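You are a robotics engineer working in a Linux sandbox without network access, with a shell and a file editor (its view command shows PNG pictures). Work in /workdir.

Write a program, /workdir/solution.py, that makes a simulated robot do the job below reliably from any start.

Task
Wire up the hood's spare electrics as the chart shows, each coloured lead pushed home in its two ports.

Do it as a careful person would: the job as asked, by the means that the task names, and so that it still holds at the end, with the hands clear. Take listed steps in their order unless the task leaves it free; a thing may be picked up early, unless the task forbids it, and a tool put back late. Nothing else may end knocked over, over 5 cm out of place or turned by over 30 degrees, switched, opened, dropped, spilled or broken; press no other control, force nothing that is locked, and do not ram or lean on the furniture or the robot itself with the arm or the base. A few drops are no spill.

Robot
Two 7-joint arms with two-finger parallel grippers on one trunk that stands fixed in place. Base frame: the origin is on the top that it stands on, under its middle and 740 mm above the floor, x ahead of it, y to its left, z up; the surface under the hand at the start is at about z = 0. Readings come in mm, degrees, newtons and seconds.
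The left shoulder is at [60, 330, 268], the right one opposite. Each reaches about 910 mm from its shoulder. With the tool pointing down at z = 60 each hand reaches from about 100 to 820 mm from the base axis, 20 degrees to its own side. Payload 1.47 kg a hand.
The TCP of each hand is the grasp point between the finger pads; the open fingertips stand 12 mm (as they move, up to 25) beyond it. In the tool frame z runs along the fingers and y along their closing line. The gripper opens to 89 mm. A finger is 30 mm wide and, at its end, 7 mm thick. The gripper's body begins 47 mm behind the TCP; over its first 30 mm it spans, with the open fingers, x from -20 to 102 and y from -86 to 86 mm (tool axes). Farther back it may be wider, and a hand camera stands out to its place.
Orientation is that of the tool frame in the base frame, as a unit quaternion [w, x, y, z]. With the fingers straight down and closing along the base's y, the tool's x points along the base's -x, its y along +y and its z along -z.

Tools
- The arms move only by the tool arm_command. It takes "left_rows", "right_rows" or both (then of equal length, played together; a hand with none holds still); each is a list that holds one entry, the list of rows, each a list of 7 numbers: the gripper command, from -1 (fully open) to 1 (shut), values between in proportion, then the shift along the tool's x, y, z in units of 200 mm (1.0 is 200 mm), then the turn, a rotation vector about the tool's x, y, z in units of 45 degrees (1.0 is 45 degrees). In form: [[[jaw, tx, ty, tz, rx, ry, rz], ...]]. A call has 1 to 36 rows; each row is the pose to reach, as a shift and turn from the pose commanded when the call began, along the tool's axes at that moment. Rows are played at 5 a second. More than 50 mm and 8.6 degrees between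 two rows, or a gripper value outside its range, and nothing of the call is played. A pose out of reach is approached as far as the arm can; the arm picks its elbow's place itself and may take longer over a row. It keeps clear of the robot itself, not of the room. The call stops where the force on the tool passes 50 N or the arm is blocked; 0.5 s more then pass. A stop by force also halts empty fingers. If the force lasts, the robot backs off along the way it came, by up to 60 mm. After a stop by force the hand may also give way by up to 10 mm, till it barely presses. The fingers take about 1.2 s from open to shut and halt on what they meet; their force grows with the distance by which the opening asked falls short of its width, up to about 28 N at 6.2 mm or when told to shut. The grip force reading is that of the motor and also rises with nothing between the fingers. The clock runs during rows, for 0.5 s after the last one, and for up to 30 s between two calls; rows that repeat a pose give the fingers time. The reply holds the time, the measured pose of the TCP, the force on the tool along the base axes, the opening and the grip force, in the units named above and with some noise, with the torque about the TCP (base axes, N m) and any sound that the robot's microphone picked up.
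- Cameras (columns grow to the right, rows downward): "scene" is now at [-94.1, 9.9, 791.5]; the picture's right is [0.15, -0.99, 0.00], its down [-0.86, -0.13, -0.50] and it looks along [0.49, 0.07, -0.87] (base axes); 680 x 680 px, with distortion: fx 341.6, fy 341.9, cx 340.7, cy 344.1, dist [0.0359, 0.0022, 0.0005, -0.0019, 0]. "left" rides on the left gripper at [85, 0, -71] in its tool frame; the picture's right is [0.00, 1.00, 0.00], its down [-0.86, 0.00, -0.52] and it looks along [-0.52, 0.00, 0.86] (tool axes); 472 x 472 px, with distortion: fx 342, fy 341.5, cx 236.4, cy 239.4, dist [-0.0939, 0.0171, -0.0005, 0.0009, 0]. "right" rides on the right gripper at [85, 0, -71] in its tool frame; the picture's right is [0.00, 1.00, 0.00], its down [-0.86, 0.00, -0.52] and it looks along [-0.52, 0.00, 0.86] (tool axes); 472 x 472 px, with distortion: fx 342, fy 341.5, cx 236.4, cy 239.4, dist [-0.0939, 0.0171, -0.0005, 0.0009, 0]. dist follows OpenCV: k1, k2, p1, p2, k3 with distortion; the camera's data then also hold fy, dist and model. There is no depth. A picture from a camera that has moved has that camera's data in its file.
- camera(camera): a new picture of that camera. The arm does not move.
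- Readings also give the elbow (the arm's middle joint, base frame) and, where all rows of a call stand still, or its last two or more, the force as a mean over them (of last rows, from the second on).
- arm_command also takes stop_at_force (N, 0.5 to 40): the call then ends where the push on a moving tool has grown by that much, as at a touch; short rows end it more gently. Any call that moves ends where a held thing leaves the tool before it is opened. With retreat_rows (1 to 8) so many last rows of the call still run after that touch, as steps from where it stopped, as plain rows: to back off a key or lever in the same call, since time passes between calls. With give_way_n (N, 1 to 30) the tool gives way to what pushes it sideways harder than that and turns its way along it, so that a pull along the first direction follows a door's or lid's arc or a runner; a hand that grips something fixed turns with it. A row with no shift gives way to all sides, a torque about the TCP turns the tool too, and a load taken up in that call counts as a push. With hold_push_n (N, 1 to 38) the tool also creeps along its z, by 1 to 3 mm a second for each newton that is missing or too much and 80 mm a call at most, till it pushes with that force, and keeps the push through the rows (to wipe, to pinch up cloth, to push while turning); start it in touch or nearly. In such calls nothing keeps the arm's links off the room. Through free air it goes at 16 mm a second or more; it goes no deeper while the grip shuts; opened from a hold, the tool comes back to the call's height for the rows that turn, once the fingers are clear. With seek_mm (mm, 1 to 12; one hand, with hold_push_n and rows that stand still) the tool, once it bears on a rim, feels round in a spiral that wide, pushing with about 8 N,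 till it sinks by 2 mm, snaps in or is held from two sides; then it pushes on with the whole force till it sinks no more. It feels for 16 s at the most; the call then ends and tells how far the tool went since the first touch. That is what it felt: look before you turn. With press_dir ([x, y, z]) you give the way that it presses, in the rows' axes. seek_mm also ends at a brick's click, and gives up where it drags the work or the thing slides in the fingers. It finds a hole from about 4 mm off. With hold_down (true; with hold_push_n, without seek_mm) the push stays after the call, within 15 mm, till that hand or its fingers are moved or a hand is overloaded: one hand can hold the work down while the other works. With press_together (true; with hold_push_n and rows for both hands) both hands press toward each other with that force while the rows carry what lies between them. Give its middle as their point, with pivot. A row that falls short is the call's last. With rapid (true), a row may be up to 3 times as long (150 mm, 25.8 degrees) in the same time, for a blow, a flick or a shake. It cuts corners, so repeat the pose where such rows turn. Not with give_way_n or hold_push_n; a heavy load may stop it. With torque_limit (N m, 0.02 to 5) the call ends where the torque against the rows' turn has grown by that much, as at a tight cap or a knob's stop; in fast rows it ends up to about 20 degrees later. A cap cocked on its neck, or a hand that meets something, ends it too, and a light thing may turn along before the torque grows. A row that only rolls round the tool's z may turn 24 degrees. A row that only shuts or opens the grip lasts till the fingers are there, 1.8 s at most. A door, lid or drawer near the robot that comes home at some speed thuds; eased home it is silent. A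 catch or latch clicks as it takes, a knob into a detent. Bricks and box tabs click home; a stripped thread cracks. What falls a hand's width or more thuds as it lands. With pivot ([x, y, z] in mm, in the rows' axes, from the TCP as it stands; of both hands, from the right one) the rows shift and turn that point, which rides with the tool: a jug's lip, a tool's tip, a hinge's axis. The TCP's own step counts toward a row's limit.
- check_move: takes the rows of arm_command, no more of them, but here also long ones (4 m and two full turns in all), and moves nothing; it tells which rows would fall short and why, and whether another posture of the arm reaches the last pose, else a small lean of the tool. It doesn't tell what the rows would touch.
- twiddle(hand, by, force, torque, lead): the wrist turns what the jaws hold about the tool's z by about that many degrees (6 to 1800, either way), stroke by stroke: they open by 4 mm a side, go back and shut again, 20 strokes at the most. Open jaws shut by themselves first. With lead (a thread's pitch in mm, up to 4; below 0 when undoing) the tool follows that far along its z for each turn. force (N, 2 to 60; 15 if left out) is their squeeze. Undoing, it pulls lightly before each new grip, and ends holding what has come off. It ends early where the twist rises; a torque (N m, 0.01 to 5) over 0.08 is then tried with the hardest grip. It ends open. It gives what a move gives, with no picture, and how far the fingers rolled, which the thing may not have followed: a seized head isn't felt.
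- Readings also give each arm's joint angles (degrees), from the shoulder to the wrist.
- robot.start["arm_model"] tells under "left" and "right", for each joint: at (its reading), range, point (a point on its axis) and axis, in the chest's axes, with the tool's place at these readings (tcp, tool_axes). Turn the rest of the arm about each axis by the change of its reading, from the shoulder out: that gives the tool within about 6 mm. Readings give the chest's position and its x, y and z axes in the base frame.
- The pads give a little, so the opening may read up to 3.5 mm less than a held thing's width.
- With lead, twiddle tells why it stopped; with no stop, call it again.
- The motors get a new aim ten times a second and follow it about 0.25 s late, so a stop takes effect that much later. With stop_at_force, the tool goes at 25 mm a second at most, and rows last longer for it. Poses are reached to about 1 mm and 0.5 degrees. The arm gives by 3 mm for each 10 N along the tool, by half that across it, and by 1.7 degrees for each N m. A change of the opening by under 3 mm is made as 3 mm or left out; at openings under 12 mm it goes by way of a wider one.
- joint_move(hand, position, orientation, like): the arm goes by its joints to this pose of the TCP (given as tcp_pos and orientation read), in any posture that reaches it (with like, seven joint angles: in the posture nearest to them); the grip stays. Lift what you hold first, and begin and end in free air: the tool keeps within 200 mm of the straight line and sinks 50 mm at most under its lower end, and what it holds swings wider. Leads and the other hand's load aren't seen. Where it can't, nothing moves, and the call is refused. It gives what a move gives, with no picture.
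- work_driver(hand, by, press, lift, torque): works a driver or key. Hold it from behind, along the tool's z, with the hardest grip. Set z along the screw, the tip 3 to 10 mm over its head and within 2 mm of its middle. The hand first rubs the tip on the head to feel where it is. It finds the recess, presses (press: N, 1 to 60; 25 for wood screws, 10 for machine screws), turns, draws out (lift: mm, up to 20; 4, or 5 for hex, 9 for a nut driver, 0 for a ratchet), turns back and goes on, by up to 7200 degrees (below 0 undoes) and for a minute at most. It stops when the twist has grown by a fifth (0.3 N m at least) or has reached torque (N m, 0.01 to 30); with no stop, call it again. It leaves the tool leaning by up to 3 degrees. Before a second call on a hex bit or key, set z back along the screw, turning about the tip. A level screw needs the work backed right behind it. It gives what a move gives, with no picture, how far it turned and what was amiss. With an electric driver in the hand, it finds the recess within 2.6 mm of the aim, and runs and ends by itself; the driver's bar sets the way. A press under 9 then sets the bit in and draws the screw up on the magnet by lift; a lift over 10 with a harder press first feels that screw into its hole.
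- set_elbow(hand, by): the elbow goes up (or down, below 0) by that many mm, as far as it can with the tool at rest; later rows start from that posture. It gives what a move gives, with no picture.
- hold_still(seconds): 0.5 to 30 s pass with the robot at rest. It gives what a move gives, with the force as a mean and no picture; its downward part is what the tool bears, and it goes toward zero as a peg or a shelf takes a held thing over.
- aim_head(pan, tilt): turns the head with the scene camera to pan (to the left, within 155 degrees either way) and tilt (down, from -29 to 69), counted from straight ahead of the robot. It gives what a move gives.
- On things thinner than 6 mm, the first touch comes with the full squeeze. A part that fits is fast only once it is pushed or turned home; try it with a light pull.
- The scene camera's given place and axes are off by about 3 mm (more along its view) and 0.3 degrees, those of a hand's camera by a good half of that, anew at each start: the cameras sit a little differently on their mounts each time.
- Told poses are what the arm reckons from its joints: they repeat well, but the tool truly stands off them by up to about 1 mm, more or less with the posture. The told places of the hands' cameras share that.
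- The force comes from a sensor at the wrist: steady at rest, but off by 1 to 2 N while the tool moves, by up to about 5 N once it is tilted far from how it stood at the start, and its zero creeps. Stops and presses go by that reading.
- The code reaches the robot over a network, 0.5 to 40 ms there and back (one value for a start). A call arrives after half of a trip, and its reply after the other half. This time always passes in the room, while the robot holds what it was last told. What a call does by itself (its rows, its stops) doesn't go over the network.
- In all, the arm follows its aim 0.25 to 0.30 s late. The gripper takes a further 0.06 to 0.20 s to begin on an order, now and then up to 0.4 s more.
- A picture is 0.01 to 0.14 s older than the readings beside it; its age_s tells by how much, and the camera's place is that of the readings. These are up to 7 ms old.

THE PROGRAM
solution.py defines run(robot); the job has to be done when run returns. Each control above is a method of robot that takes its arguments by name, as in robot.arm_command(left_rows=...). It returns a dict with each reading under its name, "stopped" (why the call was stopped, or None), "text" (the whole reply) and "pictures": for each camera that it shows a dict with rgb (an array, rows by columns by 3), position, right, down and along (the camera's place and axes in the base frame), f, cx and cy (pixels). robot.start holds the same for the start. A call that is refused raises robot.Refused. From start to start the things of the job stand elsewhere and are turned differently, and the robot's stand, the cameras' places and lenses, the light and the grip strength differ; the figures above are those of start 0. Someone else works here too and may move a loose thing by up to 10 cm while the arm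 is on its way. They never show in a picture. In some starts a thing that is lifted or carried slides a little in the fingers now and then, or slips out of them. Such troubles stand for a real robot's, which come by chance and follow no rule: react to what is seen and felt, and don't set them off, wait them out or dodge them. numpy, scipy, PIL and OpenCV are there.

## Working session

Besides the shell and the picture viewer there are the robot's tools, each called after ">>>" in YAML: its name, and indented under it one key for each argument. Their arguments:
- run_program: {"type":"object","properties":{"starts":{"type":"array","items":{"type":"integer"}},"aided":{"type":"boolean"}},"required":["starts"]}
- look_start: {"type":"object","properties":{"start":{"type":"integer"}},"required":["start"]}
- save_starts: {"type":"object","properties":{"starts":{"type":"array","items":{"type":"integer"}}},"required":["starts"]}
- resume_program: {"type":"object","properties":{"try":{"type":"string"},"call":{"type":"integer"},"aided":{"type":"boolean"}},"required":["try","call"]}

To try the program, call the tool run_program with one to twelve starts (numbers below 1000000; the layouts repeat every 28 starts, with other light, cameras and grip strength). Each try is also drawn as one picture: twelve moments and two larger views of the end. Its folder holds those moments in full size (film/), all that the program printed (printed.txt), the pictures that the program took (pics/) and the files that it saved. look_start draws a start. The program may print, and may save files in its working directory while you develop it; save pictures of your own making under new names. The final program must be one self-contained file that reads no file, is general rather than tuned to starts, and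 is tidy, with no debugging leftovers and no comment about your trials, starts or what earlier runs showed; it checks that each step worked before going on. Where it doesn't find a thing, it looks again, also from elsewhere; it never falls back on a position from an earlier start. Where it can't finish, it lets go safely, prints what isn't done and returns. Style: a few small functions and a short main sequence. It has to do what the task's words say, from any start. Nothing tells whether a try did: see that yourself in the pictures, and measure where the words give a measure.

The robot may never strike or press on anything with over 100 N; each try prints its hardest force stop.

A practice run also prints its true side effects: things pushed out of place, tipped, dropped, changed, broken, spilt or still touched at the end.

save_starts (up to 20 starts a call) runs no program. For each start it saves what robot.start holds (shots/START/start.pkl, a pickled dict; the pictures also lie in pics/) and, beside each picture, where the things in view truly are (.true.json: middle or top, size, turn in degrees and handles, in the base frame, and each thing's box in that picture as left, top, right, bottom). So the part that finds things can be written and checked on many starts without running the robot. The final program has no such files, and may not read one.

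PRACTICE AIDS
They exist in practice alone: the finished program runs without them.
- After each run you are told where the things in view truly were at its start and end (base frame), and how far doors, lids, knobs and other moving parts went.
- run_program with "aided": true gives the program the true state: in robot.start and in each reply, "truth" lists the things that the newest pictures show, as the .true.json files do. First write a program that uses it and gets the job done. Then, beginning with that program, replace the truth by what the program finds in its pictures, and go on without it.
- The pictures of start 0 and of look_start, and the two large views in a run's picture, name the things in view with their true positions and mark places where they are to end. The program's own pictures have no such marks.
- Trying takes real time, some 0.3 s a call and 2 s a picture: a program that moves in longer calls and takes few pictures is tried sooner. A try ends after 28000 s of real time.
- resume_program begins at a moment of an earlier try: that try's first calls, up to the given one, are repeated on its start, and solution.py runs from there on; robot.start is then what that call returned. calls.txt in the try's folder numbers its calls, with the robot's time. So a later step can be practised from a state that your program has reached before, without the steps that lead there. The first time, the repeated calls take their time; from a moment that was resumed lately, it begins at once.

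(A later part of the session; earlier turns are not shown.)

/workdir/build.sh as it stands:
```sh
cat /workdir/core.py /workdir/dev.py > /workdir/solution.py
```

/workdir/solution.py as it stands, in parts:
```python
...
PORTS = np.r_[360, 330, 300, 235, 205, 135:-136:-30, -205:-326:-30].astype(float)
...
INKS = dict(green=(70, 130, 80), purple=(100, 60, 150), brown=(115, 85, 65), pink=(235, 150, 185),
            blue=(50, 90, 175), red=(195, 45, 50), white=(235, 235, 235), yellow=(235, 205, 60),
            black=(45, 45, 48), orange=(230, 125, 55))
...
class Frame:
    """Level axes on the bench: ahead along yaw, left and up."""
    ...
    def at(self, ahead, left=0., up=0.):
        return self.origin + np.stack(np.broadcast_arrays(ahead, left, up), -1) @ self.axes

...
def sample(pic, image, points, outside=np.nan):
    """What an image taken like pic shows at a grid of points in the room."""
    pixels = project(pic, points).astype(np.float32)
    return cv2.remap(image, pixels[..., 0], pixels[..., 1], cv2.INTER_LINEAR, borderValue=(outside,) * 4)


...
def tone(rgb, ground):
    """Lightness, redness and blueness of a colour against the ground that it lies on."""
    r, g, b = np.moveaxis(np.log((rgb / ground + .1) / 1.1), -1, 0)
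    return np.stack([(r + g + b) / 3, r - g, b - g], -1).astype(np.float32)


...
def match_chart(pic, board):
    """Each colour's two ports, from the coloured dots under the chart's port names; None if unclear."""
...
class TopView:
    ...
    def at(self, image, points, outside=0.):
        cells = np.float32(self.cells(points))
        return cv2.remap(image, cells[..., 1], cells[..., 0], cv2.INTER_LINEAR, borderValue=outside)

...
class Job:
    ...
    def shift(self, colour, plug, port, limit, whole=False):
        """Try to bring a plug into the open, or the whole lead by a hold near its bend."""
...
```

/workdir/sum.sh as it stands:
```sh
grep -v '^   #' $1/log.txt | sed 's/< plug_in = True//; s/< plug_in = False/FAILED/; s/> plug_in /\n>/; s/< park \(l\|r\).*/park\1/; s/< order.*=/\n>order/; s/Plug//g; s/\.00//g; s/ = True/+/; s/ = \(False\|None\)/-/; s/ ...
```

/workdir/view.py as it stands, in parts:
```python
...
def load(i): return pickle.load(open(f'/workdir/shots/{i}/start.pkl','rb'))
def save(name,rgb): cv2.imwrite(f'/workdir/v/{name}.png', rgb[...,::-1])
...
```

View /workdir/runs/015_start90/pics/006_left.png

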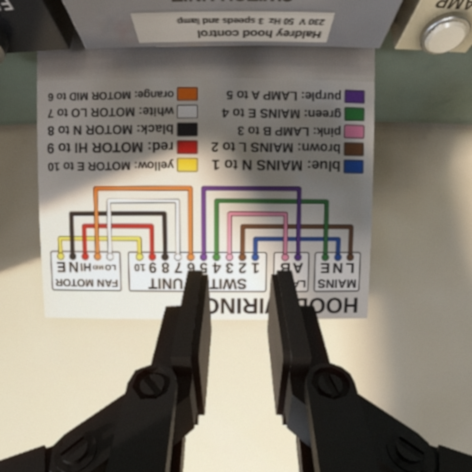

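View /workdir/start0/pics/000_scene.png

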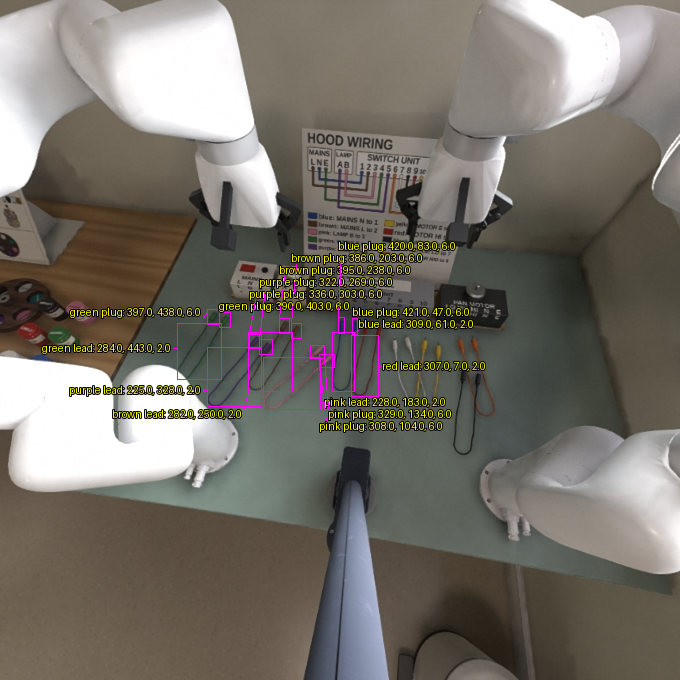

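```bash
cd /workdir && sh build.sh && head -30 runs/015_start90/log.txt | cut -c1-200; ls runs/015_start90/pics | head -20; cat runs/015_start90/pics/006_left.json | head -c 900; cat view.py | head -40
```

```text
board [469.6  64.2   0. ] 0.12
   #1 t3 R joint [-137.5, -392.8, 635.4] y-47 w88.8 F[0, 0, 0] j[-45, 0, 98, -1, 88, -139] el-397 
< park right = None
   #2 t5 L joint [-89.7, -0.0, 380.3] y-0 w88.8 F[1, 1, -1] j[-33, 8, 135, -34, 55, -113] el342 
   #4 t7 L arm_c1 [-89.9, 0.3, 380.1] y0 w22.1 F[1, 1, 0] j[-33, 8, 135, -34, 55, -113] el343 
   #6 t8 L joint [-70.1, 50.2, 380.2] y-0 w22.1 F[1, 1, 0] j[-39, 8, 141, -29, 49, -125] el341 
   #8 t9 L arm_c1 [-70.1, 50.2, 380.1] y0 w22.1 F[1, 1, 0] j[-39, 8, 141, -29, 49, -125] el341 
   #10 t11 L joint [-120.4, -30.5, 379.2] y0 w22.1 F[1, 1, 0] j[-31, 9, 133, -36, 60, -106] el345 
   #12 t11 L arm_c1 [-120.2, -30.3, 379.7] y-0 w22.1 F[2, 1, 0] j[-31, 9, 133, -36, 60, -106] el345 
   #14 t13 L arm_c1 [-120.2, -30.3, 379.6] y-0 w22.1 F[1, 1, 0] j[-31, 9, 133, -36, 60, -106] el345 
   #15 t15 L joint [-137.0, 265.7, 635.7] y77 w22.1 F[1, 1, 0] j[-45, 0, 98, 1, 88, -107] el264 
< park left = None
real 19 s
000_left.json
000_left.png
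000_right.json
000_right.png
000_scene.json
000_scene.png
006_left.json
006_left.png
010_left.json
010_left.png
014_left.json
014_left.png
{"position": [269.7, 64.5, 376.1], "right": [-0.0025, 1.0, 0.0002], "down": [0.2902, 0.0005, 0.957], "along": [0.9569, 0.0025, -0.2902], "f": 342.0, "cx": 236.4, "cy": 239.4, "fy": 341.5, "dist": [-0.0939, 0.0171, -0.0005, 0.0009, 0], "model": "radial", "age_s": 0.028}import pickle, numpy as np, cv2
def load(i): return pickle.load(open(f'/workdir/shots/{i}/start.pkl','rb'))
def save(name,rgb): cv2.imwrite(f'/workdir/v/{name}.png', rgb[...,::-1])
def rays(p, pts):
    pts=np.asarray(pts,float)
    d=pts-np.array(p['position'])
    x=d@np.array(p['right']); y=d@np.array(p['down']); z=d@np.array(p['along'])
    x=x/z;y=y/z
    k1,k2,p1,p2,k3=p['dist']
    r2=x*x+y*y
    rad=1+k1*r2+k2*r2*r2+k3*r2**3
    xd=x*rad+2*p1*x*y+p2*(r2+2*x*x); yd=y*rad+p1*(r2+2*y*y)+2*p2*x*y
    return np.stack([p['f']*xd+p['cx'],p['fy']*yd+p['cy']],-1)
def ortho(p,x0,x1,y0,y1,z=0,res=1.0):
    X,Y=np.meshgrid(np.arange(x1,x0,-res),np.arange(y1,y0,-res),indexing='ij')
    uv=rays(p,np.stack([X,Y,0*X+z],-1)).astype(np.float32)
    return cv2.remap(p['rgb'],uv[...,0],uv[...,1],cv2.INTER_CUBIC)
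def ray(p,uv):
    uv=np.asarray(uv,float).reshape(-1,1,2)
    K=np.array([[p['f'],0,p['cx']],[0,p['fy'],p['cy']],[0,0,1]])
    n=cv2.undistortPointsIter(uv,K,np.array(p['dist']),None,None,(3,30,1e-9)).reshape(-1,2)
    d=n[:,:1]*p['right']+n[:,1:]*p['down']+p['along']
    return d/np.linalg.norm(d,axis=1,keepdims=True)
def tri(os,ds):
    A=sum(np.eye(3)-np.outer(d,d) for d in ds); b=sum((np.eye(3)-np.outer(d,d))@o for o,d in zip(os,ds))
    return np.linalg.solve(A,b)
def plane(p,o,u,v,W,H,res):
    a,b=np.meshgrid(np.arange(W)*res,np.arange(H)*res)
    uv=rays(p,np.array(o)+a[...,None]*np.array(u)+b[...,None]*np.array(v)).astype(np.float32)
    return cv2.remap(p['rgb'],uv[...,0],uv[...,1],cv2.INTER_CUBIC)
def pk(run,n): return pickle.load(open(f'/workdir/runs/{run}/{n}.pkl','rb'))
```

```bash
cd /workdir && cat > tc.py <<'EOF'
from core import *
from view import save
import json,glob,re,pickle,os,sys
def cases():
    for d in sorted(glob.glob('runs/01[1245]_start*')):
        if not os.path.exists(d+'/log.txt'): continue
        l=open(d+'/log.txt').readline()
        m=re.match(r'board \[\s*(\S+)\s+(\S+).*\] (\S+)',l)
        if not m: continue
        B=Frame((float(m[1]),float(m[2])),float(m[3]))
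        for f in sorted(glob.glob(d+'/pics/0[01]*_*.json')):
            p=json.load(open(f))
            if 'along' in p and 'scene' not in f and -.4<p['along'][2]<-.2:
                p={k:np.array(v) if isinstance(v,list) else v for k,v in p.items()}
                p['rgb']=cv2.imread(f[:-4]+'png')[...,::-1].copy()
                yield f,p,B
if __name__=='__main__':
    ims=[]
    for f,p,B in cases():
        height, left = np.mgrid[30:-50:-1., 290:-290:-1.]
        view = sample(p, p['rgb'], B.at(218 + .342 * height, left, 275 + .94 * height), 0)
        c=match_chart(p,B)
        print(f,bool(c))
        ims.append(view)
    ims+=[ims[0]*0]*(len(ims)%2)
    save('a',np.vstack([np.hstack(ims[k:k+2]) for k in range(0,len(ims),2)]))
EOF
python tc.py
```

```text
runs/011_start0/pics/009_left.json True
runs/011_start18/pics/006_left.json True
runs/011_start2/pics/009_left.json True
runs/011_start21/pics/009_left.json True
runs/011_start5/pics/009_left.json True
runs/011_start6/pics/006_left.json True
runs/012_start28/pics/005_left.json True
runs/012_start29/pics/005_right.json True
runs/012_start31/pics/005_right.json True
runs/012_start34/pics/007_left.json True
runs/012_start46/pics/005_right.json True
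runs/012_start53/pics/005_left.json True
runs/014_start56/pics/006_left.json True
runs/014_start57/pics/006_right.json True
runs/014_start58/pics/006_right.json True
runs/014_start60/pics/006_right.json True
runs/014_start61/pics/006_right.json True
runs/014_start62/pics/006_left.json True
runs/014_start63/pics/006_right.json True
runs/014_start65/pics/006_right.json True
runs/014_start74/pics/008_right.json True
runs/014_start81/pics/006_left.json True
runs/015_start102/pics/009_right.json True
runs/015_start105/pics/006_right.json True
runs/015_start84/pics/006_left.json True
runs/015_start88/pics/009_right.json True
runs/015_start89/pics/006_right.json True
runs/015_start90/pics/006_left.json False
runs/015_start90/pics/010_left.json False
runs/015_start90/pics/014_left.json False
runs/015_start91/pics/006_right.json True
runs/015_start95/pics/006_left.json True
```

View /workdir/v/a.png

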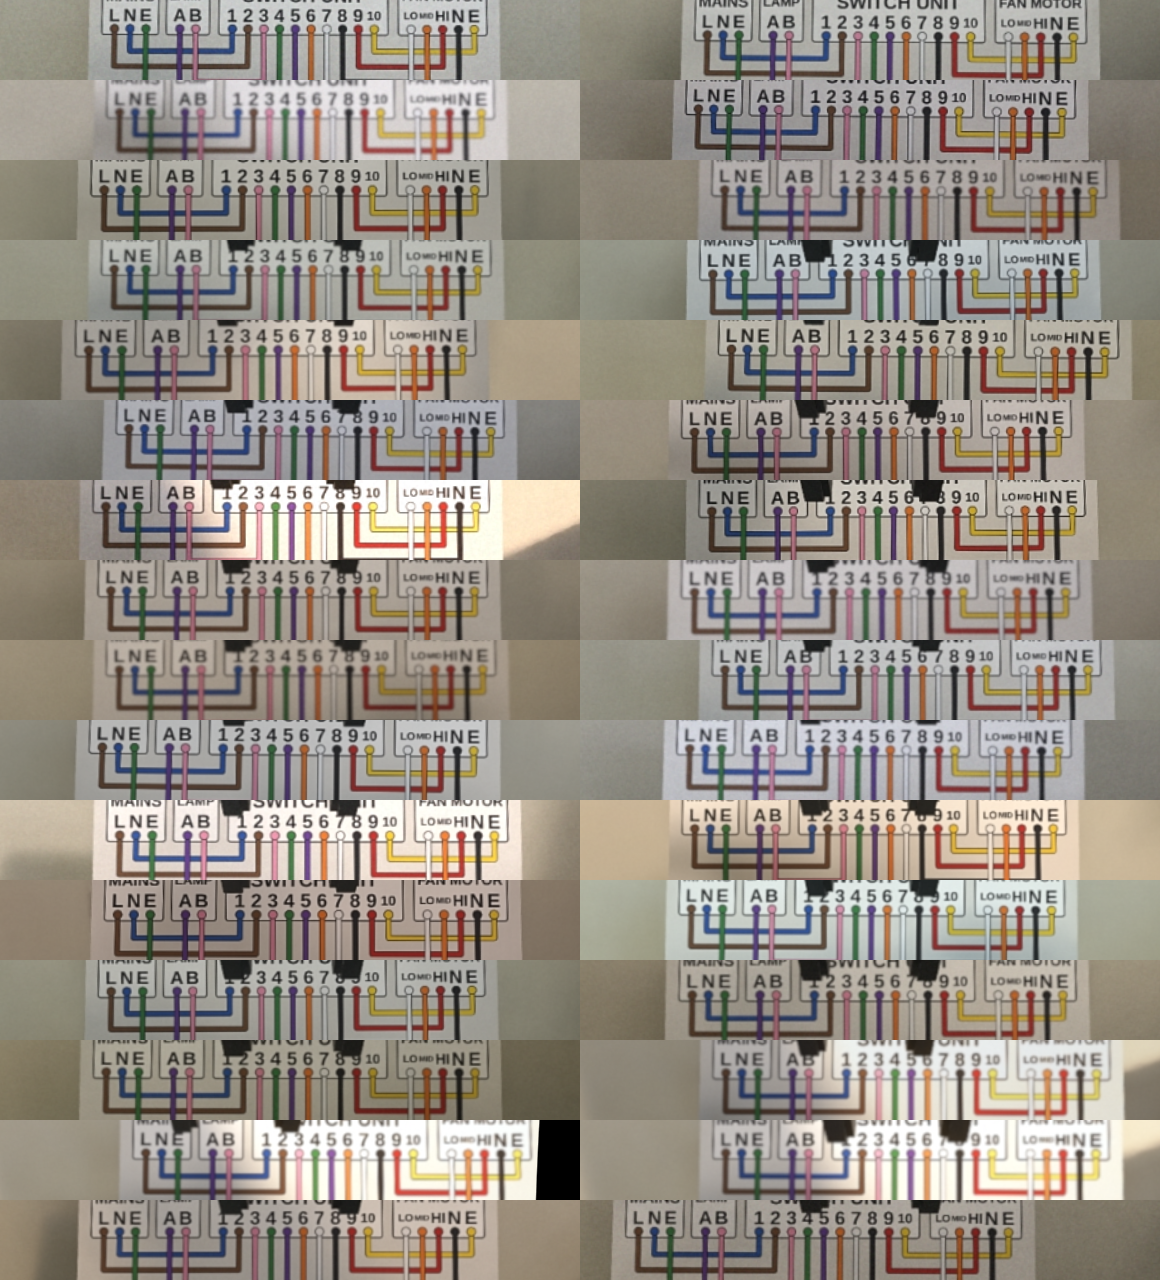

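```bash
cd /workdir && cat > tc2.py <<'EOF'
from tc import *
TRUE=[list(INKS).index(n) for n in 'brown blue green purple pink blue brown pink green purple orange white black red yellow white orange red black yellow'.split()]
def mc(pic, board):
    def reading(row, first, scale):
        cost = unlike[row, np.round(first + scale * (PORTS[0] - PORTS)).astype(int)]
        colours = optimize.linear_sum_assignment(cost.repeat(2, 1))[1] // 2
        return cost[np.arange(len(PORTS)), colours].mean(), colours, cost,(row,first,scale)
    height, left = np.mgrid[30:-50:-1., 290:-290:-1.]
    view = sample(pic, pic['rgb'], board.at(218 + .342 * height, left, 275 + .94 * height), 0)
    paper = cv2.morphologyEx(cv2.blur(view, (3, 3)), cv2.MORPH_CLOSE, np.ones((41, 41))) + 1.
    ink = tone(cv2.blur(view, (3, 7)), paper)
    unlike = norm((ink[:, :, None] - tone(np.array(list(INKS.values())), 235.)) * (.7, 1, 1), axis=-1)
    m, colours, cost, w = min((reading(row, first, scale) for row in range(10, 70, 3) for first in range(30, 190)
                                 for scale in np.linspace(.525, .545, 5)), key=first)
    extra=cost[:,colours]-cost[np.arange(20),colours][:,None]
    swap=(extra+extra.T)[colours[:,None]!=colours]
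    return m,(colours==TRUE).all(),(cost.argmin(1)!=colours).sum(),swap.min(),w
for f,p,B in cases():
    m,ok,n,s,w=mc(p,B); print(f[5:28],'%.2f'%m,ok,n,'%.2f'%s,w[:2])
    if '90' in f or '56' in f:
        for sh in (60,-90): print('   shifted',mc(p,Frame(B.at(0,sh),B.yaw))[:4])
EOF
python tc2.py
```

```text
011_start0/pics/009_lef 0.15 True 0 0.67 (31, 114)
011_start18/pics/006_le 0.15 True 0 0.69 (37, 126)
011_start2/pics/009_lef 0.23 True 0 0.50 (34, 118)
011_start21/pics/009_le 0.16 True 0 0.58 (31, 117)
011_start5/pics/009_lef 0.13 True 0 0.72 (31, 105)
011_start6/pics/006_lef 0.17 True 0 0.62 (31, 143)
012_start28/pics/005_le 0.16 True 0 0.70 (31, 114)
012_start29/pics/005_ri 0.14 True 0 0.69 (34, 132)
012_start31/pics/005_ri 0.14 True 0 0.69 (31, 89)
012_start34/pics/007_le 0.14 True 0 0.69 (31, 150)
012_start46/pics/005_ri 0.16 True 0 0.65 (31, 127)
012_start53/pics/005_le 0.15 True 0 0.70 (31, 115)
014_start56/pics/006_le 0.21 True 0 0.30 (28, 105)
   shifted (np.float64(0.2057324513204168), np.True_, np.int64(0), np.float64(0.2991633986673482))
   shifted (np.float64(0.28678669429624387), np.False_, np.int64(5), np.float64(0.01703059912603011))
014_start57/pics/006_ri 0.12 True 0 0.72 (31, 132)
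014_start58/pics/006_ri 0.15 True 0 0.67 (31, 111)
014_start60/pics/006_ri 0.19 True 0 0.59 (34, 115)
014_start61/pics/006_ri 0.20 True 0 0.57 (31, 119)
014_start62/pics/006_le 0.15 True 0 0.68 (31, 144)
014_start63/pics/006_ri 0.16 True 0 0.67 (31, 102)
014_start65/pics/006_ri 0.19 True 0 0.60 (31, 108)
014_start74/pics/008_ri 0.14 True 0 0.67 (37, 120)
014_start81/pics/006_le 0.18 True 0 0.65 (31, 113)
015_start102/pics/009_r 0.15 True 0 0.50 (34, 118)
015_start105/pics/006_r 0.18 True 0 0.58 (31, 110)
015_start84/pics/006_le 0.14 True 0 0.65 (31, 110)
015_start88/pics/009_ri 0.16 True 0 0.68 (37, 113)
015_start89/pics/006_ri 0.15 True 0 0.71 (34, 105)
015_start90/pics/006_le 0.24 True 2 0.27 (34, 145)
   shifted (np.float64(0.34836656042123776), np.False_, np.int64(7), np.float64(0.00833882251402096))
   shifted (np.float64(0.24247279830987778), np.True_, np.int64(2), np.float64(0.26592948741094363))
015_start90/pics/010_le 0.25 True 3 0.24 (34, 144)
   shifted (np.float64(0.35785233830652474), np.False_, np.int64(6), np.float64(0.008992313301601662))
   shifted (np.float64(0.25284244686597107), np.True_, np.int64(3), np.float64(0.23577502035447706))
015_start90/pics/014_le 0.26 True 4 0.27 (34, 145)
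   shifted (np.float64(0.3600215135760932), np.False_, np.int64(7), np.float64(0.012069960678815439))
   shifted (np.float64(0.26351647163288683), np.True_, np.int64(4), np.float64(0.27077111253851205))
015_start91/pics/006_ri 0.16 True 0 0.56 (31, 103)
015_start95/pics/006_le 0.16 True 0 0.66 (34, 58)
```

```bash
cd /workdir && for s in 91 89 95 102; do echo "== $s"; sh sum.sh runs/015_start$s 900 | cut -c1-900; done
```

```text
== 91
 
>order (pink purple blue brown green) 
> pink DRAW#60 lgrasp+ push205+(seek#81) ->((-120,385 y0 s1)) v6 (-214,371 y102) SHIFT40 lgrasp+ v8 C84+0:33->F(-220,191 y80) v9 (-237,156 y134) lgrasp+ push75+ 
> blue v12 (-65,124 y6 s0.78) WHOLE60 lgrasp+ v14 C144+0:1->F(-170,88 y0) v15 (-166,115 y-0) lgrasp+ push135+ 
> brown v17 (-134,242 y11 s0.71) WHOLE60 lgrasp+ v19 C144+0:1->F(-220,182 y0) v20 (-223,219 y22 s0.71) SHIFT40 lgrasp+ v22 C94+0:2->F(-245,129 y-40) v23 (-221,169 y151 s0.60) SHIFT40 lgrasp-#295 v25 B9+24:34->F(-195,109 y0) v26 (-225,169 y147 s0.61) SHIFT40 v28 none SHIFT300 lgrasp-#322 v30 B9+48:70->F(-195,109 y0) v31 (-227,185 y6 s0.69) SHIFT40 CHECK#341 lgrasp+ v33 C114+0:2->F(-245,245 y0) v34 (-245,221 y-7) lgrasp+ push360+s 
> green v37 (-167,394 y71) lgrasp+ push45-(seek#428) lgrasp+ press45+ 
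>order (yellow white orange black red) 
> orange v44 (-47,-262 y-2) WHOLE60 rgrasp+ v46 B9+0:5->F(-170,-442 y0) v47 (-169,-432 y-30) rgrasp+ push-235+s 
> orange v52 (-21,-270 y-30 s0.76) SHIFT40 v54 none DRAW#596 none SHIFT300 rgrasp+ v57 C114+0:43->F(-120,-390 y-80) v64 (-118,-284 y-144 s0.61) SHIFT40 rgrasp+ STOP10#660 v66 C44+0f:36->F(-220,-344 y0) v67 (-41,-232 y11 s0.69) SHIFT40 rgrasp+ STOP10#682 v69 C44+0:35->F(-195,-382 y40) DRAW#686 none v72 (-85,-309 y2 s0.78) SHIFT40 v74 none DRAW#706 none SHIFT300 rgrasp+ v77 C64+0:81->F(-120,-399 y80) v78 (-93,-413 y44 s0.71) SHIFT40 rgrasp+ v80 C54+0:24->F(-95,-473 y-40) v81 (-100,-476 y-50 s0.63) SHIFT40 rgrasp+ v83 C54+0:3->F(-170,-476 y-40) v84 (-167,-475 y-40 s0.67) SHIFT40 rgrasp+ v86 C54+0:14->F(-120,-415 y-40) DRAW#802 none v88 (-120,-412 y-49 s0.75) SHIFT40 v90 none DRAW#818 none SHIFT300 rgrasp+ v93 B9+36:193->F(-195,-472 y0) v94 (-164,-491 y-20 s0.61) SHIFT40 rgrasp+ v96 C64+0:21->F(-145,-491 y-80) v97 (-142,-475 y-71 s0.65) SHIFT40 rgrasp+ v99 C54+0:5->F(-170,-445 y-40) v100 (-1
> black v107 (-116,-264 y-16) WHOLE60 rgrasp+ v109 C154+0f:25->F(-145,-264 y-40) v110 (-172,-311 y-46) WHOLE60 rgrasp+ v112 C144+0:3->F(-245,-74 y0) v113 (-252,-124 y-14) WHOLE60 v115 none CHECK#1004 rgrasp+ push-75+s 
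> black DRAW#1021 rgrasp+ push-75+s ->((-195,105 y0 s1)) v122 (-363,-78 y-138) SHIFT40 rgrasp+ v124 B9+0f:20->F(-220,-48 y0) v125 (-224,-64 y-37) rgrasp+ push-295+s 
> red v126 (-69,8 y2) WHOLE60 rgrasp+ v128 C144+0:2->F(-170,8 y0) v129 (-171,3 y-5) WHOLE60 lgrasp+ v131 C144+0:2->F(-220,3 y0) v132 (-219,2 y-3) B9+0:23 rgrasp+ push-105+ 
> check yel:None bla:-1.5 red:-1.25 ora:None whi:-0.25 rgrasp-#1207 press-325- rgrasp-#1216 press-235- yel:-2.5 red:-2.75 bla:-1.75 whi:-0.5 ora:None rgrasp+ press-45+ pur:-3.0 gre:0.0 pin:-2.0 bro:-1.0 blu:-1.0 pin:-3.75 pur:-2.75 gre:-0.75 blu:-0.75 bro:-0.75 < check- 
>order () 
>order (orange yellow) 
> orange v141 (-241,-345 y-77 s0.64) SHIFT40 rgrasp+ v143 C54+0:3->F(-220,-465 y0) v144 (-223,-462 y5 s0.64) SHIFT40 rgrasp+ v146 C54+0:2->F(-220,-402 y0) v147 (-221,-401 y4 s0.64) SHIFT40 rgrasp+ v149 C44+0:8->F(-245,-461 y0) v150 (-244,-459 y5 s0.70) SHIFT40 rgrasp+ v152 C54+0:1->F(-245,-399 y0) v153 (-246,-396 y5 s0.71) SHIFT40 rgrasp+ v155 C54+0:1->F(-245,-456 y0) v156 (-246,-452 y6 s0.71) SHIFT40 rgrasp-#1401 v158 C104+0:21->F(-245,-392 y0) v159 (-246,-452 y5 s0.70) SHIFT40 v161 none SHIFT300 rgrasp+ v163 C154+0f:32->F(-245,-392 y0) v164 (-261,-421 y-3 s0.70) SHIFT40 rgrasp+ v166 C54+0:1->F(-195,-451 y40) v167 (-197,-450 y44 s0.66) SHIFT40 rgrasp+ v169 C54+0:2->F(-220,-510 y-40) v170 (-217,-508 y-34 s0.62) SHIFT40 rgrasp+ v172 C54+0:2->F(-245,-478 y-40) v173 (-243,-475 y-33 s0.66) SHIFT40 rgrasp+ v175 C54+0:22->F(-245,-415 y-40) v176 (-242,-412 y-34 s0.68) SHIFT40 CHECK#1549 rgrasp+
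> check yel:-1.75 bla:-0.75 red:-0.75 ora:None whi:0.25 yel:-2.25 red:-2.25 bla:-1.5 whi:-0.5 ora:None rgrasp+ press-45+ pur:-3.25 gre:0.75 pin:-2.25 bro:-0.25 blu:-0.5 rgrasp+ press45+ pin:-2.25 pur:-2.0 gre:-1.0 blu:-1.0 bro:-1.0 < check- 
>order () 
>order (orange) 
> orange v186 (-216,-381 y-67 s0.68) SHIFT40 CHECK#1644 rgrasp+ v188 C54+0:1->F(-220,-351 y0) v189 (-222,-348 y4 s0.68) SHIFT40 rgrasp+ ELBOW#1674 off 75 v191 C54+0:2->F(-245,-408 y0) v192 (-246,-404 y6 s0.68) SHIFT40 rgrasp+ v194 C54+0:1->F(-245,-464 y0) v195 (-244,-460 y8 s0.68) SHIFT40 rgrasp+ v197 C54+0:2->F(-245,-400 y0) v198 (-246,-395 y6 s0.72) SHIFT40 rgrasp+ v200 C104+0:6->F(-245,-455 y0) v201 (-256,-411 y29 s0.78) SHIFT40 rgrasp-#1764 v203 C104+0:2->F(-220,-381 y0) v204 (-256,-411 y30 s0.78) SHIFT40 rgrasp+ v206 C54+0:24->F(-195,-381 y-40) v207 (-192,-381 y-39 s0.65) SHIFT40 rgrasp+ v209 C54+0f:13->F(-220,-351 y-40) v210 (-219,-349 y-38 s0.67) SHIFT40 v212 none SHIFT300 v214 none FAILED
> check yel:-1.0 bla:-1.0 red:-1.0 ora:None whi:0.75 rgrasp+ press-205+ yel:-2.25 red:-2.25 bla:-1.5 whi:-0.5 ora:None rgrasp+ press-45+ pur:-3.0 gre:0.0 pin:-2.0 bro:-1.0 blu:-0.25 pin:-3.75 pur:-1.75 gre:-1.75 blu:-0.75 bro:-0.75 < check- real 4177 s 
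12 plain
   #994 joint_move REFUSED it found no way there; nothing moved
   #1082 joint_move REFUSED it found no way there; nothing moved
   #1400 t2376 R arm_c3 [-347.8, -442.6, 110.9] y-14 w12.9 F[0, 1, -1] j[-10, -24, 148, 174, -41, -52] el-249 the right wrist leant on something, up to 53 N | stopped in row 3 (right hand): the arm was blocked (hand on something outside); the command
   #1699 t2831 R arm_c4 [-298.1, -449.1, 78.4] y1 w21.8 F[0, 0, -1] j[-9, -85, 146, 164, -36, -43] el-306 the right wrist leant on something, up to 50 N | hardest press of base, trunk or arm so far: 37 N | stopped in row 4 (right hand): the arm was b
   #1763 t2923 R arm_c3 [-343.1, -450.8, 119.6] y6 w13.7 F[1, 0, -1] j[-11, -25, 147, 174, -42, -72] el-248 the right wrist leant on something, up to 55 N | hardest press of base, trunk or arm so far: 52 N | stopped in row 3 (right hand): the arm was
 t3110 
== 89
 
>order (brown blue pink purple green) 
> pink v8 (-116,168 y-68 s0.67) WHOLE60 v10 none SHIFT40 v12 none SHIFT300 lgrasp+ v14 C94+0:73->F(-220,198 y0) v15 (-204,210 y20) lgrasp+ push205+ 
> pink DRAW#172 lgrasp+ push205+s ->((-170,85 y0 s1)) v18 (-250,64 y-127) lgrasp+ push75+s 
> purple v19 (-95,264 y1) WHOLE60 lgrasp+ v21 C144+0:1->F(-220,234 y0) v22 (-221,242 y6) lgrasp+ push235+s 
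>order (yellow white black red orange) 
> white v31 (-99,-104 y10) WHOLE60 CHECK#388 lgrasp+ v33 C144+0:1->F(-195,-137 y0) v34 (-190,-115 y-0) B9+0:30 rgrasp+ push-45+ 
> black v40 (-166,-222 y-5 s0.66) WHOLE60 CHECK#473 CHECK#475 CHECK#477 CHECK#485 rgrasp+ v42 C124+0f:11->F(-245,-192 y-40) v43 (-213,-171 y-38) rgrasp+ push-75+ 
> black DRAW#513 rgrasp+ push-75+s ->((-170,45 y0 s1)) v46 (-257,26 y154) rgrasp+ push-295+s 
> red v49 (-74,-61 y29) SHIFT40 v51 none DRAW#596 rgrasp+ push-105+s ->((-170,-15 y0 s1)) v58 (-297,-150 y-119) rgrasp+ push-265+s 
> orange v59 (-134,-344 y25) WHOLE60 rgrasp+ v61 C144+0:2->F(-170,-464 y0) v62 (-179,-408 y34 s0.69) WHOLE60 rgrasp-#700 v64 C124+0:2->F(-220,-468 y0) v65 (-186,-398 y27 s0.70) WHOLE60 rgrasp-#718 v67 C104+0:22->F(-220,-467 y0) v68 (-186,-398 y28 s0.71) SHIFT40 v70 none B9+0:45 rgrasp-#736 v71 (-186,-399 y27 s0.70) SHIFT40 v73 none SHIFT300 rgrasp+ v75 C124+0:62->F(-220,-459 y0) v76 (-224,-426 y15 s0.72) rgrasp-#777 v77 (-224,-426 y15 s0.67) SHIFT40 rgrasp+ v79 C94+0:22->F(-195,-486 y0) v80 (-224,-424 y12 s0.66) SHIFT40 v82 none B9+24:69 rgrasp-#816 v83 (-224,-424 y12 s0.67) SHIFT40 v85 none SHIFT300 rgrasp-#843 v87 B9+48:95->F(-195,-484 y0) v88 (-224,-424 y12 s0.67) SHIFT40 v90 none SHIFT300 rgrasp-#870 v92 B9+60:119->F(-195,-484 y0) v93 (-224,-424 y12 s0.68) SHIFT40 v95 none SHIFT300 rgrasp-#897 v97 B9+24:149->F(-195,-484 y0) v98 (-224,-424 y12 s0.70) SHIFT40 v100 none SHIFT300 rgrasp-
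> check yel:-1.0 bla:-1.0 red:-1.0 ora:None whi:-1.0 yel:-1.0 red:-1.0 bla:-2.0 whi:-1.0 ora:None pur:-2.0 gre:-0.25 pin:-0.25 bro:-2.0 blu:-0.25 pin:0.25 pur:-0.75 gre:1.25 blu:0.25 bro:-1.75 < check- 
>order () 
>order (orange) 
> orange v109 (-224,-424 y12 s0.69) rgrasp-#967 v110 (-224,-423 y12 s0.68) SHIFT40 v112 none B9+24:49 rgrasp-#988 v113 (-224,-423 y13 s0.68) WHOLE60 rgrasp-#1007 v115 C94+0:42->F(-220,-492 y-40) v116 (-224,-423 y13 s0.70) SHIFT40 v118 none SHIFT300 rgrasp-#1033 v120 B9+36:91->F(-195,-483 y0) v121 (-224,-423 y12 s0.71) SHIFT40 v123 none SHIFT300 rgrasp-#1060 v125 C124+0:62->F(-170,-483 y0) v126 (-224,-423 y10 s0.71) SHIFT40 CHECK#1078 rgrasp+ v128 C144+0:2->F(-195,-363 y40) v130 (-226,-422 y10 s0.70) SHIFT40 rgrasp+ STOP10#1114 v132 C124+0:22->F(-170,-482 y0) v133 (-203,-417 y25 s0.66) SHIFT40 rgrasp+ v135 C64+0:7->F(-220,-477 y-40) v136 (-210,-466 y-28 s0.72) rgrasp-#1148 v137 (-209,-466 y-28 s0.71) SHIFT40 rgrasp+ v139 C124+0f:11->F(-195,-406 y40) v141 (-174,-447 y14) rgrasp+ push-235+ 
> check yel:-1.0 bla:-1.75 red:-1.0 ora:0.0 whi:-1.0 yel:-1.0 red:-0.75 bla:-3.0 whi:-1.0 ora:-1.0 pur:-2.25 gre:-0.5 pin:-0.5 bro:-2.25 blu:-0.5 pin:1.0 pur:0.0 gre:1.0 blu:0.0 bro:-1.0 < check- real 2962 s 
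12 plain
   #390 joint_move REFUSED it found no way there; nothing moved
   #480 joint_move REFUSED it found no way there; nothing moved
   #481 joint_move REFUSED it found no way there; nothing moved
   #699 t1293 R arm_c3 [-280.3, -470.2, 130.3] y35 w12.8 F[-1, -1, 0] j[-13, -22, 147, 173, -44, -81] el-300 the right wrist leant on something, up to 46 N | hardest press of base, trunk or arm so far: 44 N | stopped in row 3 (right hand): the arm wa
   #717 t1310 R arm_c3 [-262.5, -452.3, 107.7] y30 w12.8 F[0, 0, 0] j[-10, -23, 148, 175, -40, -72] el-309 the right wrist leant on something, up to 42 N | hardest press of base, trunk or arm so far: 44 N | stopped in row 3 (right hand): the arm was 
 t2016 
== 95
 
>order (blue brown pink purple green) 
> blue v3 (-46,145 y-13) WHOLE60 lgrasp+ v5 C44+0:1->F(-95,145 y0) v6 (-95,138 y-4) WHOLE60 lgrasp+ v8 C74+0:1->F(-195,-11 y40) v9 (-188,-37 y-82 s0.70) lgrasp+ push135+ 
> brown v12 (-91,196 y4) WHOLE60 lgrasp+ v14 C54+0:1->F(-170,204 y0) v15 (-115,190 y16) lgrasp+ push105+s 
> pink DRAW#199 lgrasp+ push75+ ->((-170,-15 y0 s1)) v20 (-297,47 y171) lgrasp+ push205+s 
> purple v21 (-223,293 y111) WHOLE60 lgrasp+ v23 B9+24:8->F(-170,444 y0) v24 (-173,450 y67) lgrasp+ push235-(seek#286) v25 (-178,419 y53) lgrasp+ push235+ 
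> purple v26 (-269,289 y168) SHIFT40 rgrasp+ v28 B9+0:6->F(-220,229 y-40) v29 (-227,228 y-100) lgrasp+ push15+ 
>order (white orange yellow black red) 
> orange v36 (-65,-338 y26) WHOLE60 CHECK#460 CHECK#462 rgrasp+ STOP10#468 v38 C154+0:10->F(-170,-490 y0) v39 (-169,-448 y21) rgrasp+ push-235+s 
> yellow v45 (-126,-159 y-7) WHOLE60 rgrasp+ v47 C144+0:2->F(-245,-159 y0) v48 (-245,-158 y0) SHIFT40 rgrasp+ v50 C44+0:1->F(-245,-68 y0) v51 (-244,-68 y1) rgrasp+ push-135+s 
> black v53 (-159,-280 y-20 s0.77) WHOLE60 CHECK#629 CHECK#633 CHECK#635 CHECK#637 CHECK#641 CHECK#645 rgrasp+ v55 C144+0f:11->F(-245,-160 y0) v56 (-239,-218 y161 s0.64) WHOLE60 rgrasp-#671 v58 B9+0:9->F(-170,-338 y0) v59 (-262,-218 y-19 s0.68) rgrasp+ push-295+s 
> black DRAW#695 none v61 (-186,-219 y64) B9+24:23 rgrasp+ push-75+ 
> red v62 (-60,38 y3) WHOLE60 rgrasp+ v64 C144+0:3->F(-170,8 y0) v65 (-171,18 y3) WHOLE60 rgrasp+ v67 C144+0:2->F(-245,-42 y-40) v68 (-220,5 y-9) WHOLE60 lgrasp+ v70 C144+0:2->F(-245,125 y0) v71 (-256,74 y-31 s0.74) SHIFT40 lgrasp+ v73 C54+0:3->F(-245,134 y-40) v74 (-244,134 y-41) SHIFT40 CHECK#824 CHECK#832 CHECK#834 CHECK#842 CHECK#854 v76 none SHIFT300 CHECK#864 CHECK#866 CHECK#882 CHECK#884 lgrasp+ v78 B9+24:20->F(-220,194 y0) v79 (-219,194 y-0) rgrasp+ push-105+s 
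> check yel:-1.0 bla:-2.0 red:-2.0 ora:-2.0 whi:-0.25 rgrasp+ press-205+ yel:-1.75 red:-2.75 bla:-2.75 whi:-1.75 ora:-2.75 pur:-1.25 gre:-1.25 pin:-1.25 bro:-2.25 blu:-1.25 pin:-0.75 pur:-1.75 gre:-1.0 blu:-1.0 bro:-1.75 < check- real 2696 s 
10 plain
   #468 t914 R arm_c17 [-316.0, -485.8, 38.7] y0 w1.9 F[1, 0, 1] j[12, 113, 160, 156, -28, -27] el-399 the right wrist leant on something, up to 35 N | hardest press of base, trunk or arm so far: 31 N | stopped in row 17 (right hand): the arm was blo
   #469 t915 R arm_c3 [-317.3, -483.8, 38.2] y1 w1.9 F[1, 0, 1] j[11, 113, 160, 158, -27, -30] el-397 the right wrist leant on something, up to 27 N | hardest press of base, trunk or arm so far: 31 N | stopped in row 1 (right hand): the arm was block
   #470 t916 R arm_c1 [-316.6, -484.2, 38.1] y1 w21.9 F[1, 0, 1] j[11, 114, 160, 158, -27, -30] el-396 the right wrist leant on something, up to 11 N | hardest press of base, trunk or arm so far: 31 N
   #471 t917 R arm_c4 [-319.6, -479.6, 48.9] y1 w21.9 F[1, 0, 1] j[16, 122, 162, 153, -31, -23] el-394 the right wrist leant on something, up to 45 N | hardest press of base, trunk or arm so far: 31 N | stopped in row 3 (right hand): the arm was bloc
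   #472 t918 R arm_c3 [-320.3, -478.2, 54.3] y1 w21.9 F[1, 0, 1] j[18, 123, 162, 153, -32, -22] el-394 the right wrist leant on something, up to 18 N | hardest press of base, trunk or arm so far: 31 N | stopped in row 2 (right hand): the arm was bloc
 t1812 
== 102
 
>order (pink purple green brown blue) 
> pink DRAW#61 rgrasp+ push75+ ->((-195,135 y0 s1)) v10 (-353,230 y143) rgrasp+ push205+s 
> brown v15 (-152,181 y-15) WHOLE60 lgrasp+ v17 C134+0:1->F(-195,211 y0) v18 (-197,194 y-13) lgrasp+ push105+s 
> blue v20 (-93,55 y11) WHOLE60 rgrasp+ v22 C144+0:1->F(-220,55 y0) v23 (-219,54 y0) rgrasp+ push135+ 
>order (yellow white red black orange) 
> white v29 (-88,-102 y-0 s0.77) WHOLE60 rgrasp+ v31 C114+0:1->F(-170,-108 y40) v43 (-348,-148 y84 s0.71) SHIFT40 v45 none SHIFT300 v47 none FAILED 
> black v50 (-161,-288 y8) WHOLE60 CHECK#528 CHECK#532 CHECK#534 CHECK#538 rgrasp+ v52 C94+0:1->F(-170,-399 y0) v55 (-181,-324 y155 s0.62) rgrasp-#568 v58 (-190,-324 y41 s0.61) SHIFT40 v60 none B9+0:59 rgrasp-#597 v63 (-180,-323 y149 s0.61) SHIFT40 v65 none B9+24:72 rgrasp-#626 v70 (-189,-323 y40 s0.62) SHIFT40 v72 none SHIFT300 rgrasp-#673 v74 C164+0:93->F(-220,-503 y-40) v81 (-178,-323 y132 s0.61) SHIFT40 v83 none SHIFT300 rgrasp-#727 v85 B9+36:111->F(-170,-473 y0) v94 (-186,-320 y36 s0.70) SHIFT40 v96 none SHIFT300 rgrasp+ v98 C104+0:86->F(-245,-470 y0) v100 (-225,-380 y48 s0.65) SHIFT40 v102 none SHIFT300 rgrasp-#825 v104 B9+0:144->F(-170,-350 y0) v111 (-225,-380 y49 s0.62) SHIFT40 v113 none SHIFT300 rgrasp-#878 v115 B9+24:222->F(-170,-350 y0) v122 (-226,-380 y48 s0.65) SHIFT40 v124 none SHIFT300 rgrasp-#929 v126 B9+36:211->F(-195,-350 y0) v133 (-226,-381 y48 s0.62) SHIFT40 v135 none
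> orange v149 (-234,-405 y25) SHIFT40 v151 none SHIFT300 rgrasp+ v153 C44+0:136->F(-220,-465 y40) v154 (-226,-428 y42) rgrasp+ push-235+s 
> check yel:-2.25 bla:None red:-2.25 ora:-0.25 whi:None rgrasp+ press-235+ yel:-2.75 red:-2.75 bla:None whi:None ora:-2.0 pur:-1.5 gre:-0.75 pin:-0.5 bro:0.5 blu:1.25 rgrasp+ press135+ pin:0.0 pur:-1.0 gre:0.75 blu:0.75 bro:1.0 < check- 
>order () 
>order (black white) 
> black v166 (-145,-144 y61 s0.78) WHOLE60 rgrasp+ v168 C144+0:1->F(-195,-324 y0) v169 (-208,-272 y32) rgrasp+ push-295+ 
> black DRAW#1207 rgrasp+ push-295+s ->((-170,-355 y0 s1)) v172 (-279,-385 y-147) rgrasp+ push-75+ 
> white NOTFOUND v180 (-146,-124 y24 s0.57) SHIFT40 rgrasp+ v182 C104+0:1->F(-220,-304 y0) v183 (-221,-282 y19) WHOLE60 v185 none rgrasp+ push-205+ 
> check yel:-1.5 bla:-0.5 red:-1.5 ora:-0.75 whi:-0.75 yel:-2.0 red:-3.0 bla:-3.0 whi:-1.0 ora:-1.0 pur:-0.75 gre:-0.5 pin:-0.5 bro:0.25 blu:0.25 pin:0.0 pur:-1.0 gre:0.0 blu:0.0 bro:1.0 < check- real 3067 s 
13 plain
   #451 joint_move REFUSED it found no way there; nothing moved
   #793 t1302 R arm_c4 [-349.2, -466.5, 73.1] y1 w21.7 F[0, 1, 0] j[31, 70, 130, 138, -47, -38] el-292 the right wrist leant on something, up to 28 N | stopped in row 4 (right hand): the arm was blocked; the commanded pose is now the measured one
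   #794 t1303 R arm_c3 [-349.4, -464.4, 76.6] y1 w21.7 F[0, 0, 0] j[31, 71, 129, 139, -48, -38] el-291 the right wrist leant on something, up to 22 N | stopped in row 2 (right hand): the arm was blocked; the commanded pose is now the measured one
   #795 t1304 R arm_c3 [-348.8, -459.3, 97.4] y1 w21.7 F[0, 0, 0] j[30, 75, 128, 142, -51, -41] el-281 the right wrist leant on something, up to 18 N | stopped in row 3 (right hand): the arm was blocked; the commanded pose is now the measured one
   #1303 joint_move REFUSED it found no way there; nothing moved
 t2197 
```

```bash
cd /workdir
grep -n 'push45-\|press45' runs/015_start91/log.txt; awk '/#42[0-9] |#43[0-9] /' runs/015_start91/log.txt | cut -c1-230; n=$(grep -n 'press45' runs/015_start91/log.txt | tail -1 | cut -d: -f1); sed -n "$((n-10)),${n}p" runs/015_start91/log.txt | cut -c1-230; grep -l 'left the\|slip\|thud' runs/01[45]*/log.txt; grep -ho 'heard: [a-z ,]*' runs/01[45]*/log.txt | sort | uniq -c
```

```text
461:push45-(seek#428)
475:press45+
1697:press45+
   #420 t770 L arm_c10 [-183.8, 347.9, 91.9] y71 w12.1 F[0, 0, 0] j[19, 106, 147, 152, -42, 124] el489 
   #421 t784 L arm_c36 [-48.0, 44.8, 63.5] y0 w12.1 F[0, 1, 1] j[66, 65, 74, 120, -75, 82] el295 
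   #422 t785 L arm_c1 [-42.2, 45.0, 62.8] y0 w12.1 F[-1, 1, 1] j[67, 65, 73, 120, -75, 81] el294 
   #423 t788 L arm_c8 [-30.9, 44.5, 64.0] y0 w12.1 F[-1, 0, 3] j[68, 64, 69, 120, -76, 78] el289 stopped in row 8 (left hand): the force on the tool changed by as much as was asked; the commanded pose now lies on the row's line, a
   #424 t788 L arm_c1 [-31.0, 44.5, 64.0] y0 w12.1 F[-1, 0, 3] j[68, 64, 69, 120, -76, 78] el289 
   #425 t792 L arm_c1 [-17.3, 44.3, 65.5] y0 w11.7 F[-5, 4, 1] j[78, 66, 42, 121, -89, 64] el248 the left tool went since the first touch: [12.7, -0.3, 1.4] | stopped in row 1 (left hand): it sank and bears again, or is held from 
   #426 t794 L arm_c8 [-17.5, 44.2, 65.4] y-0 w11.7 F[-6, 4, 1] j[78, 66, 40, 121, -89, 63] el244 stopped in row 5 (left hand): the force on the tool changed by as much as was asked; the commanded pose now lies on the row's line, 
   #427 t794 L arm_c1 [-17.5, 44.2, 65.4] y-0 w11.7 F[-6, 4, 1] j[78, 66, 40, 121, -89, 63] el244 
   #428 t811 L arm_c1 [-17.2, 44.6, 65.7] y-1 w12.1 F[-21, 8, 1] j[82, 67, 30, 120, -93, 58] el227 left hand out of reach, approached as far as the arm can: row 1 (row 1: joint 6 at its end (1 is at the shoulder); short by 0.0 mm 
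   #429 t813 L arm_c1 [-17.0, 45.0, 65.7] y-2 w20.3 F[-11, 6, 1] j[82, 68, 27, 119, -94, 56] el223 left hand out of reach, approached as far as the arm can: row 1 (row 1: joint 6 at its end (1 is at the shoulder); short by 5.0 mm 
   #430 t814 L arm_c2 [-25.9, 45.6, 66.3] y-1 w21.4 F[2, -1, 1] j[76, 64, 45, 125, -87, 64] el254 
   #431 t816 L arm_c3 [-26.4, 45.7, 107.8] y-1 w21.8 F[0, 0, 0] j[74, 65, 41, 126, -92, 62] el248 
   #432 t817 L arm_c2 [-27.3, 47.1, 149.1] y-1 w21.4 F[0, 0, 1] j[69, 41, 29, 148, -95, 53] el227 left hand out of reach, approached as far as the arm can: row 2 (row 2: joint 6 at its end (1 is at the shoulder); short by 21.0 mm 
   #433 t818 L arm_c2 [-25.0, 45.1, 105.4] y-0 w21.8 F[1, 0, 0] j[55, 35, 62, 150, -71, 61] el264 
   #434 t821 L arm_c11 [-25.4, 44.6, 63.1] y-0 w21.4 F[0, 0, 2] j[58, 34, 64, 149, -66, 62] el261 
   #435 t822 L arm_c1 [-25.3, 44.8, 63.2] y0 w11.7 F[0, 1, 1] j[58, 34, 64, 149, -66, 63] el261 
   #436 t824 L arm_c8 [-21.5, 44.4, 61.6] y0 w11.7 F[-24, 8, 5] j[62, 35, 58, 149, -70, 60] el256 
   #437 t826 L arm_c1 [-21.7, 43.6, 62.1] y-0 w21.4 F[1, -2, 1] j[62, 35, 58, 149, -70, 60] el255 
   #438 t827 L arm_c2 [-29.8, 44.0, 62.1] y-0 w21.4 F[2, -1, 0] j[60, 35, 61, 149, -69, 62] el258 
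   #439 t828 L arm_c3 [-30.2, 44.1, 108.0] y-0 w21.4 F[0, 0, 0] j[57, 36, 59, 150, -74, 61] el261 
   #1605 t2703 R joint [-30.8, 44.8, 169.9] y-0 w21.4 F[0, 1, -1] j[4, 5, 122, -1, 54, -142] el-197 
   #1607 t2704 R arm_c2 [-24.2, 43.7, 105.1] y-0 w21.4 F[1, 1, -1] j[11, 5, 126, -2, 44, -142] el-179 
   #1608 t2706 R arm_c11 [-24.8, 44.0, 62.9] y-0 w21.4 F[0, 1, 1] j[16, 1, 127, -1, 37, -143] el-162 
   #1609 t2708 R arm_c1 [-25.0, 44.9, 63.1] y0 w12.1 F[-1, 3, 0] j[16, 1, 127, -1, 37, -143] el-162 
rgrasp+
   #1610 t2710 R arm_c8 [-22.6, 45.0, 61.0] y0 w11.7 F[-22, 0, 7] j[17, 2, 125, 0, 39, -144] el-160 
   #1611 t2711 R arm_c1 [-22.6, 44.5, 61.2] y0 w21.4 F[1, -1, 0] j[17, 2, 125, 0, 39, -144] el-160 
   #1612 t2712 R arm_c2 [-30.9, 44.6, 61.2] y0 w21.1 F[1, -1, -1] j[16, 2, 127, 0, 39, -143] el-162 
   #1613 t2714 R arm_c3 [-31.2, 44.8, 106.9] y0 w21.4 F[0, 1, -1] j[10, 2, 125, 0, 46, -143] el-177 
   #1614 t2715 R arm_c2 [-32.2, 44.5, 169.9] y0 w21.4 F[0, 1, -1] j[5, 3, 121, 0, 56, -143] el-194 
press45+
runs/014_start63/log.txt
     13 heard: pop
      1 heard: pop 
    210 heard: snap
    133 heard: snap 
```

```bash
cd /workdir && ls runs/015_start91 | grep -v view; awk '/#42[3-8] |#436 |#1610 /' runs/015_start91/log.txt | cut -c95-520; grep -i 'green plug\|pink plug\|brown plug' runs/015_start91/*.txt | head -8 | cut -c1-600;  grep 'left the\|slip\|thud' runs/014_start63/log.txt | cut -c1-330
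```

```text
calls.txt
film
film.png
log.txt
pics
printed.txt
solution.py
89 stopped in row 8 (left hand): the force on the tool changed by as much as was asked; the commanded pose now lies on the row's line, as far along as th
89 
48 the left tool went since the first touch: [12.7, -0.3, 1.4] | stopped in row 1 (left hand): it sank and bears again, or is held from two sides; the commanded pose is now the measured one
244 stopped in row 5 (left hand): the force on the tool changed by as much as was asked; the commanded pose now lies on the row's line, as far along as th
244 
l227 left hand out of reach, approached as far as the arm can: row 1 (row 1: joint 6 at its end (1 is at the shoulder); short by 0.0 mm and 0.0 degrees) | the left tool went since the first touch: [0.3, 0.4, 0.3]
256 
l-160 
   #252 t470 L arm_c36 [-179.7, 194.6, 184.2] y45 w0.0 F[0, 0, 0] j[5, -54, 121, -175, -56, 85] el361 stopped in row 32 (left hand): the held thing left the tool; the commanded pose is now the measured one
```

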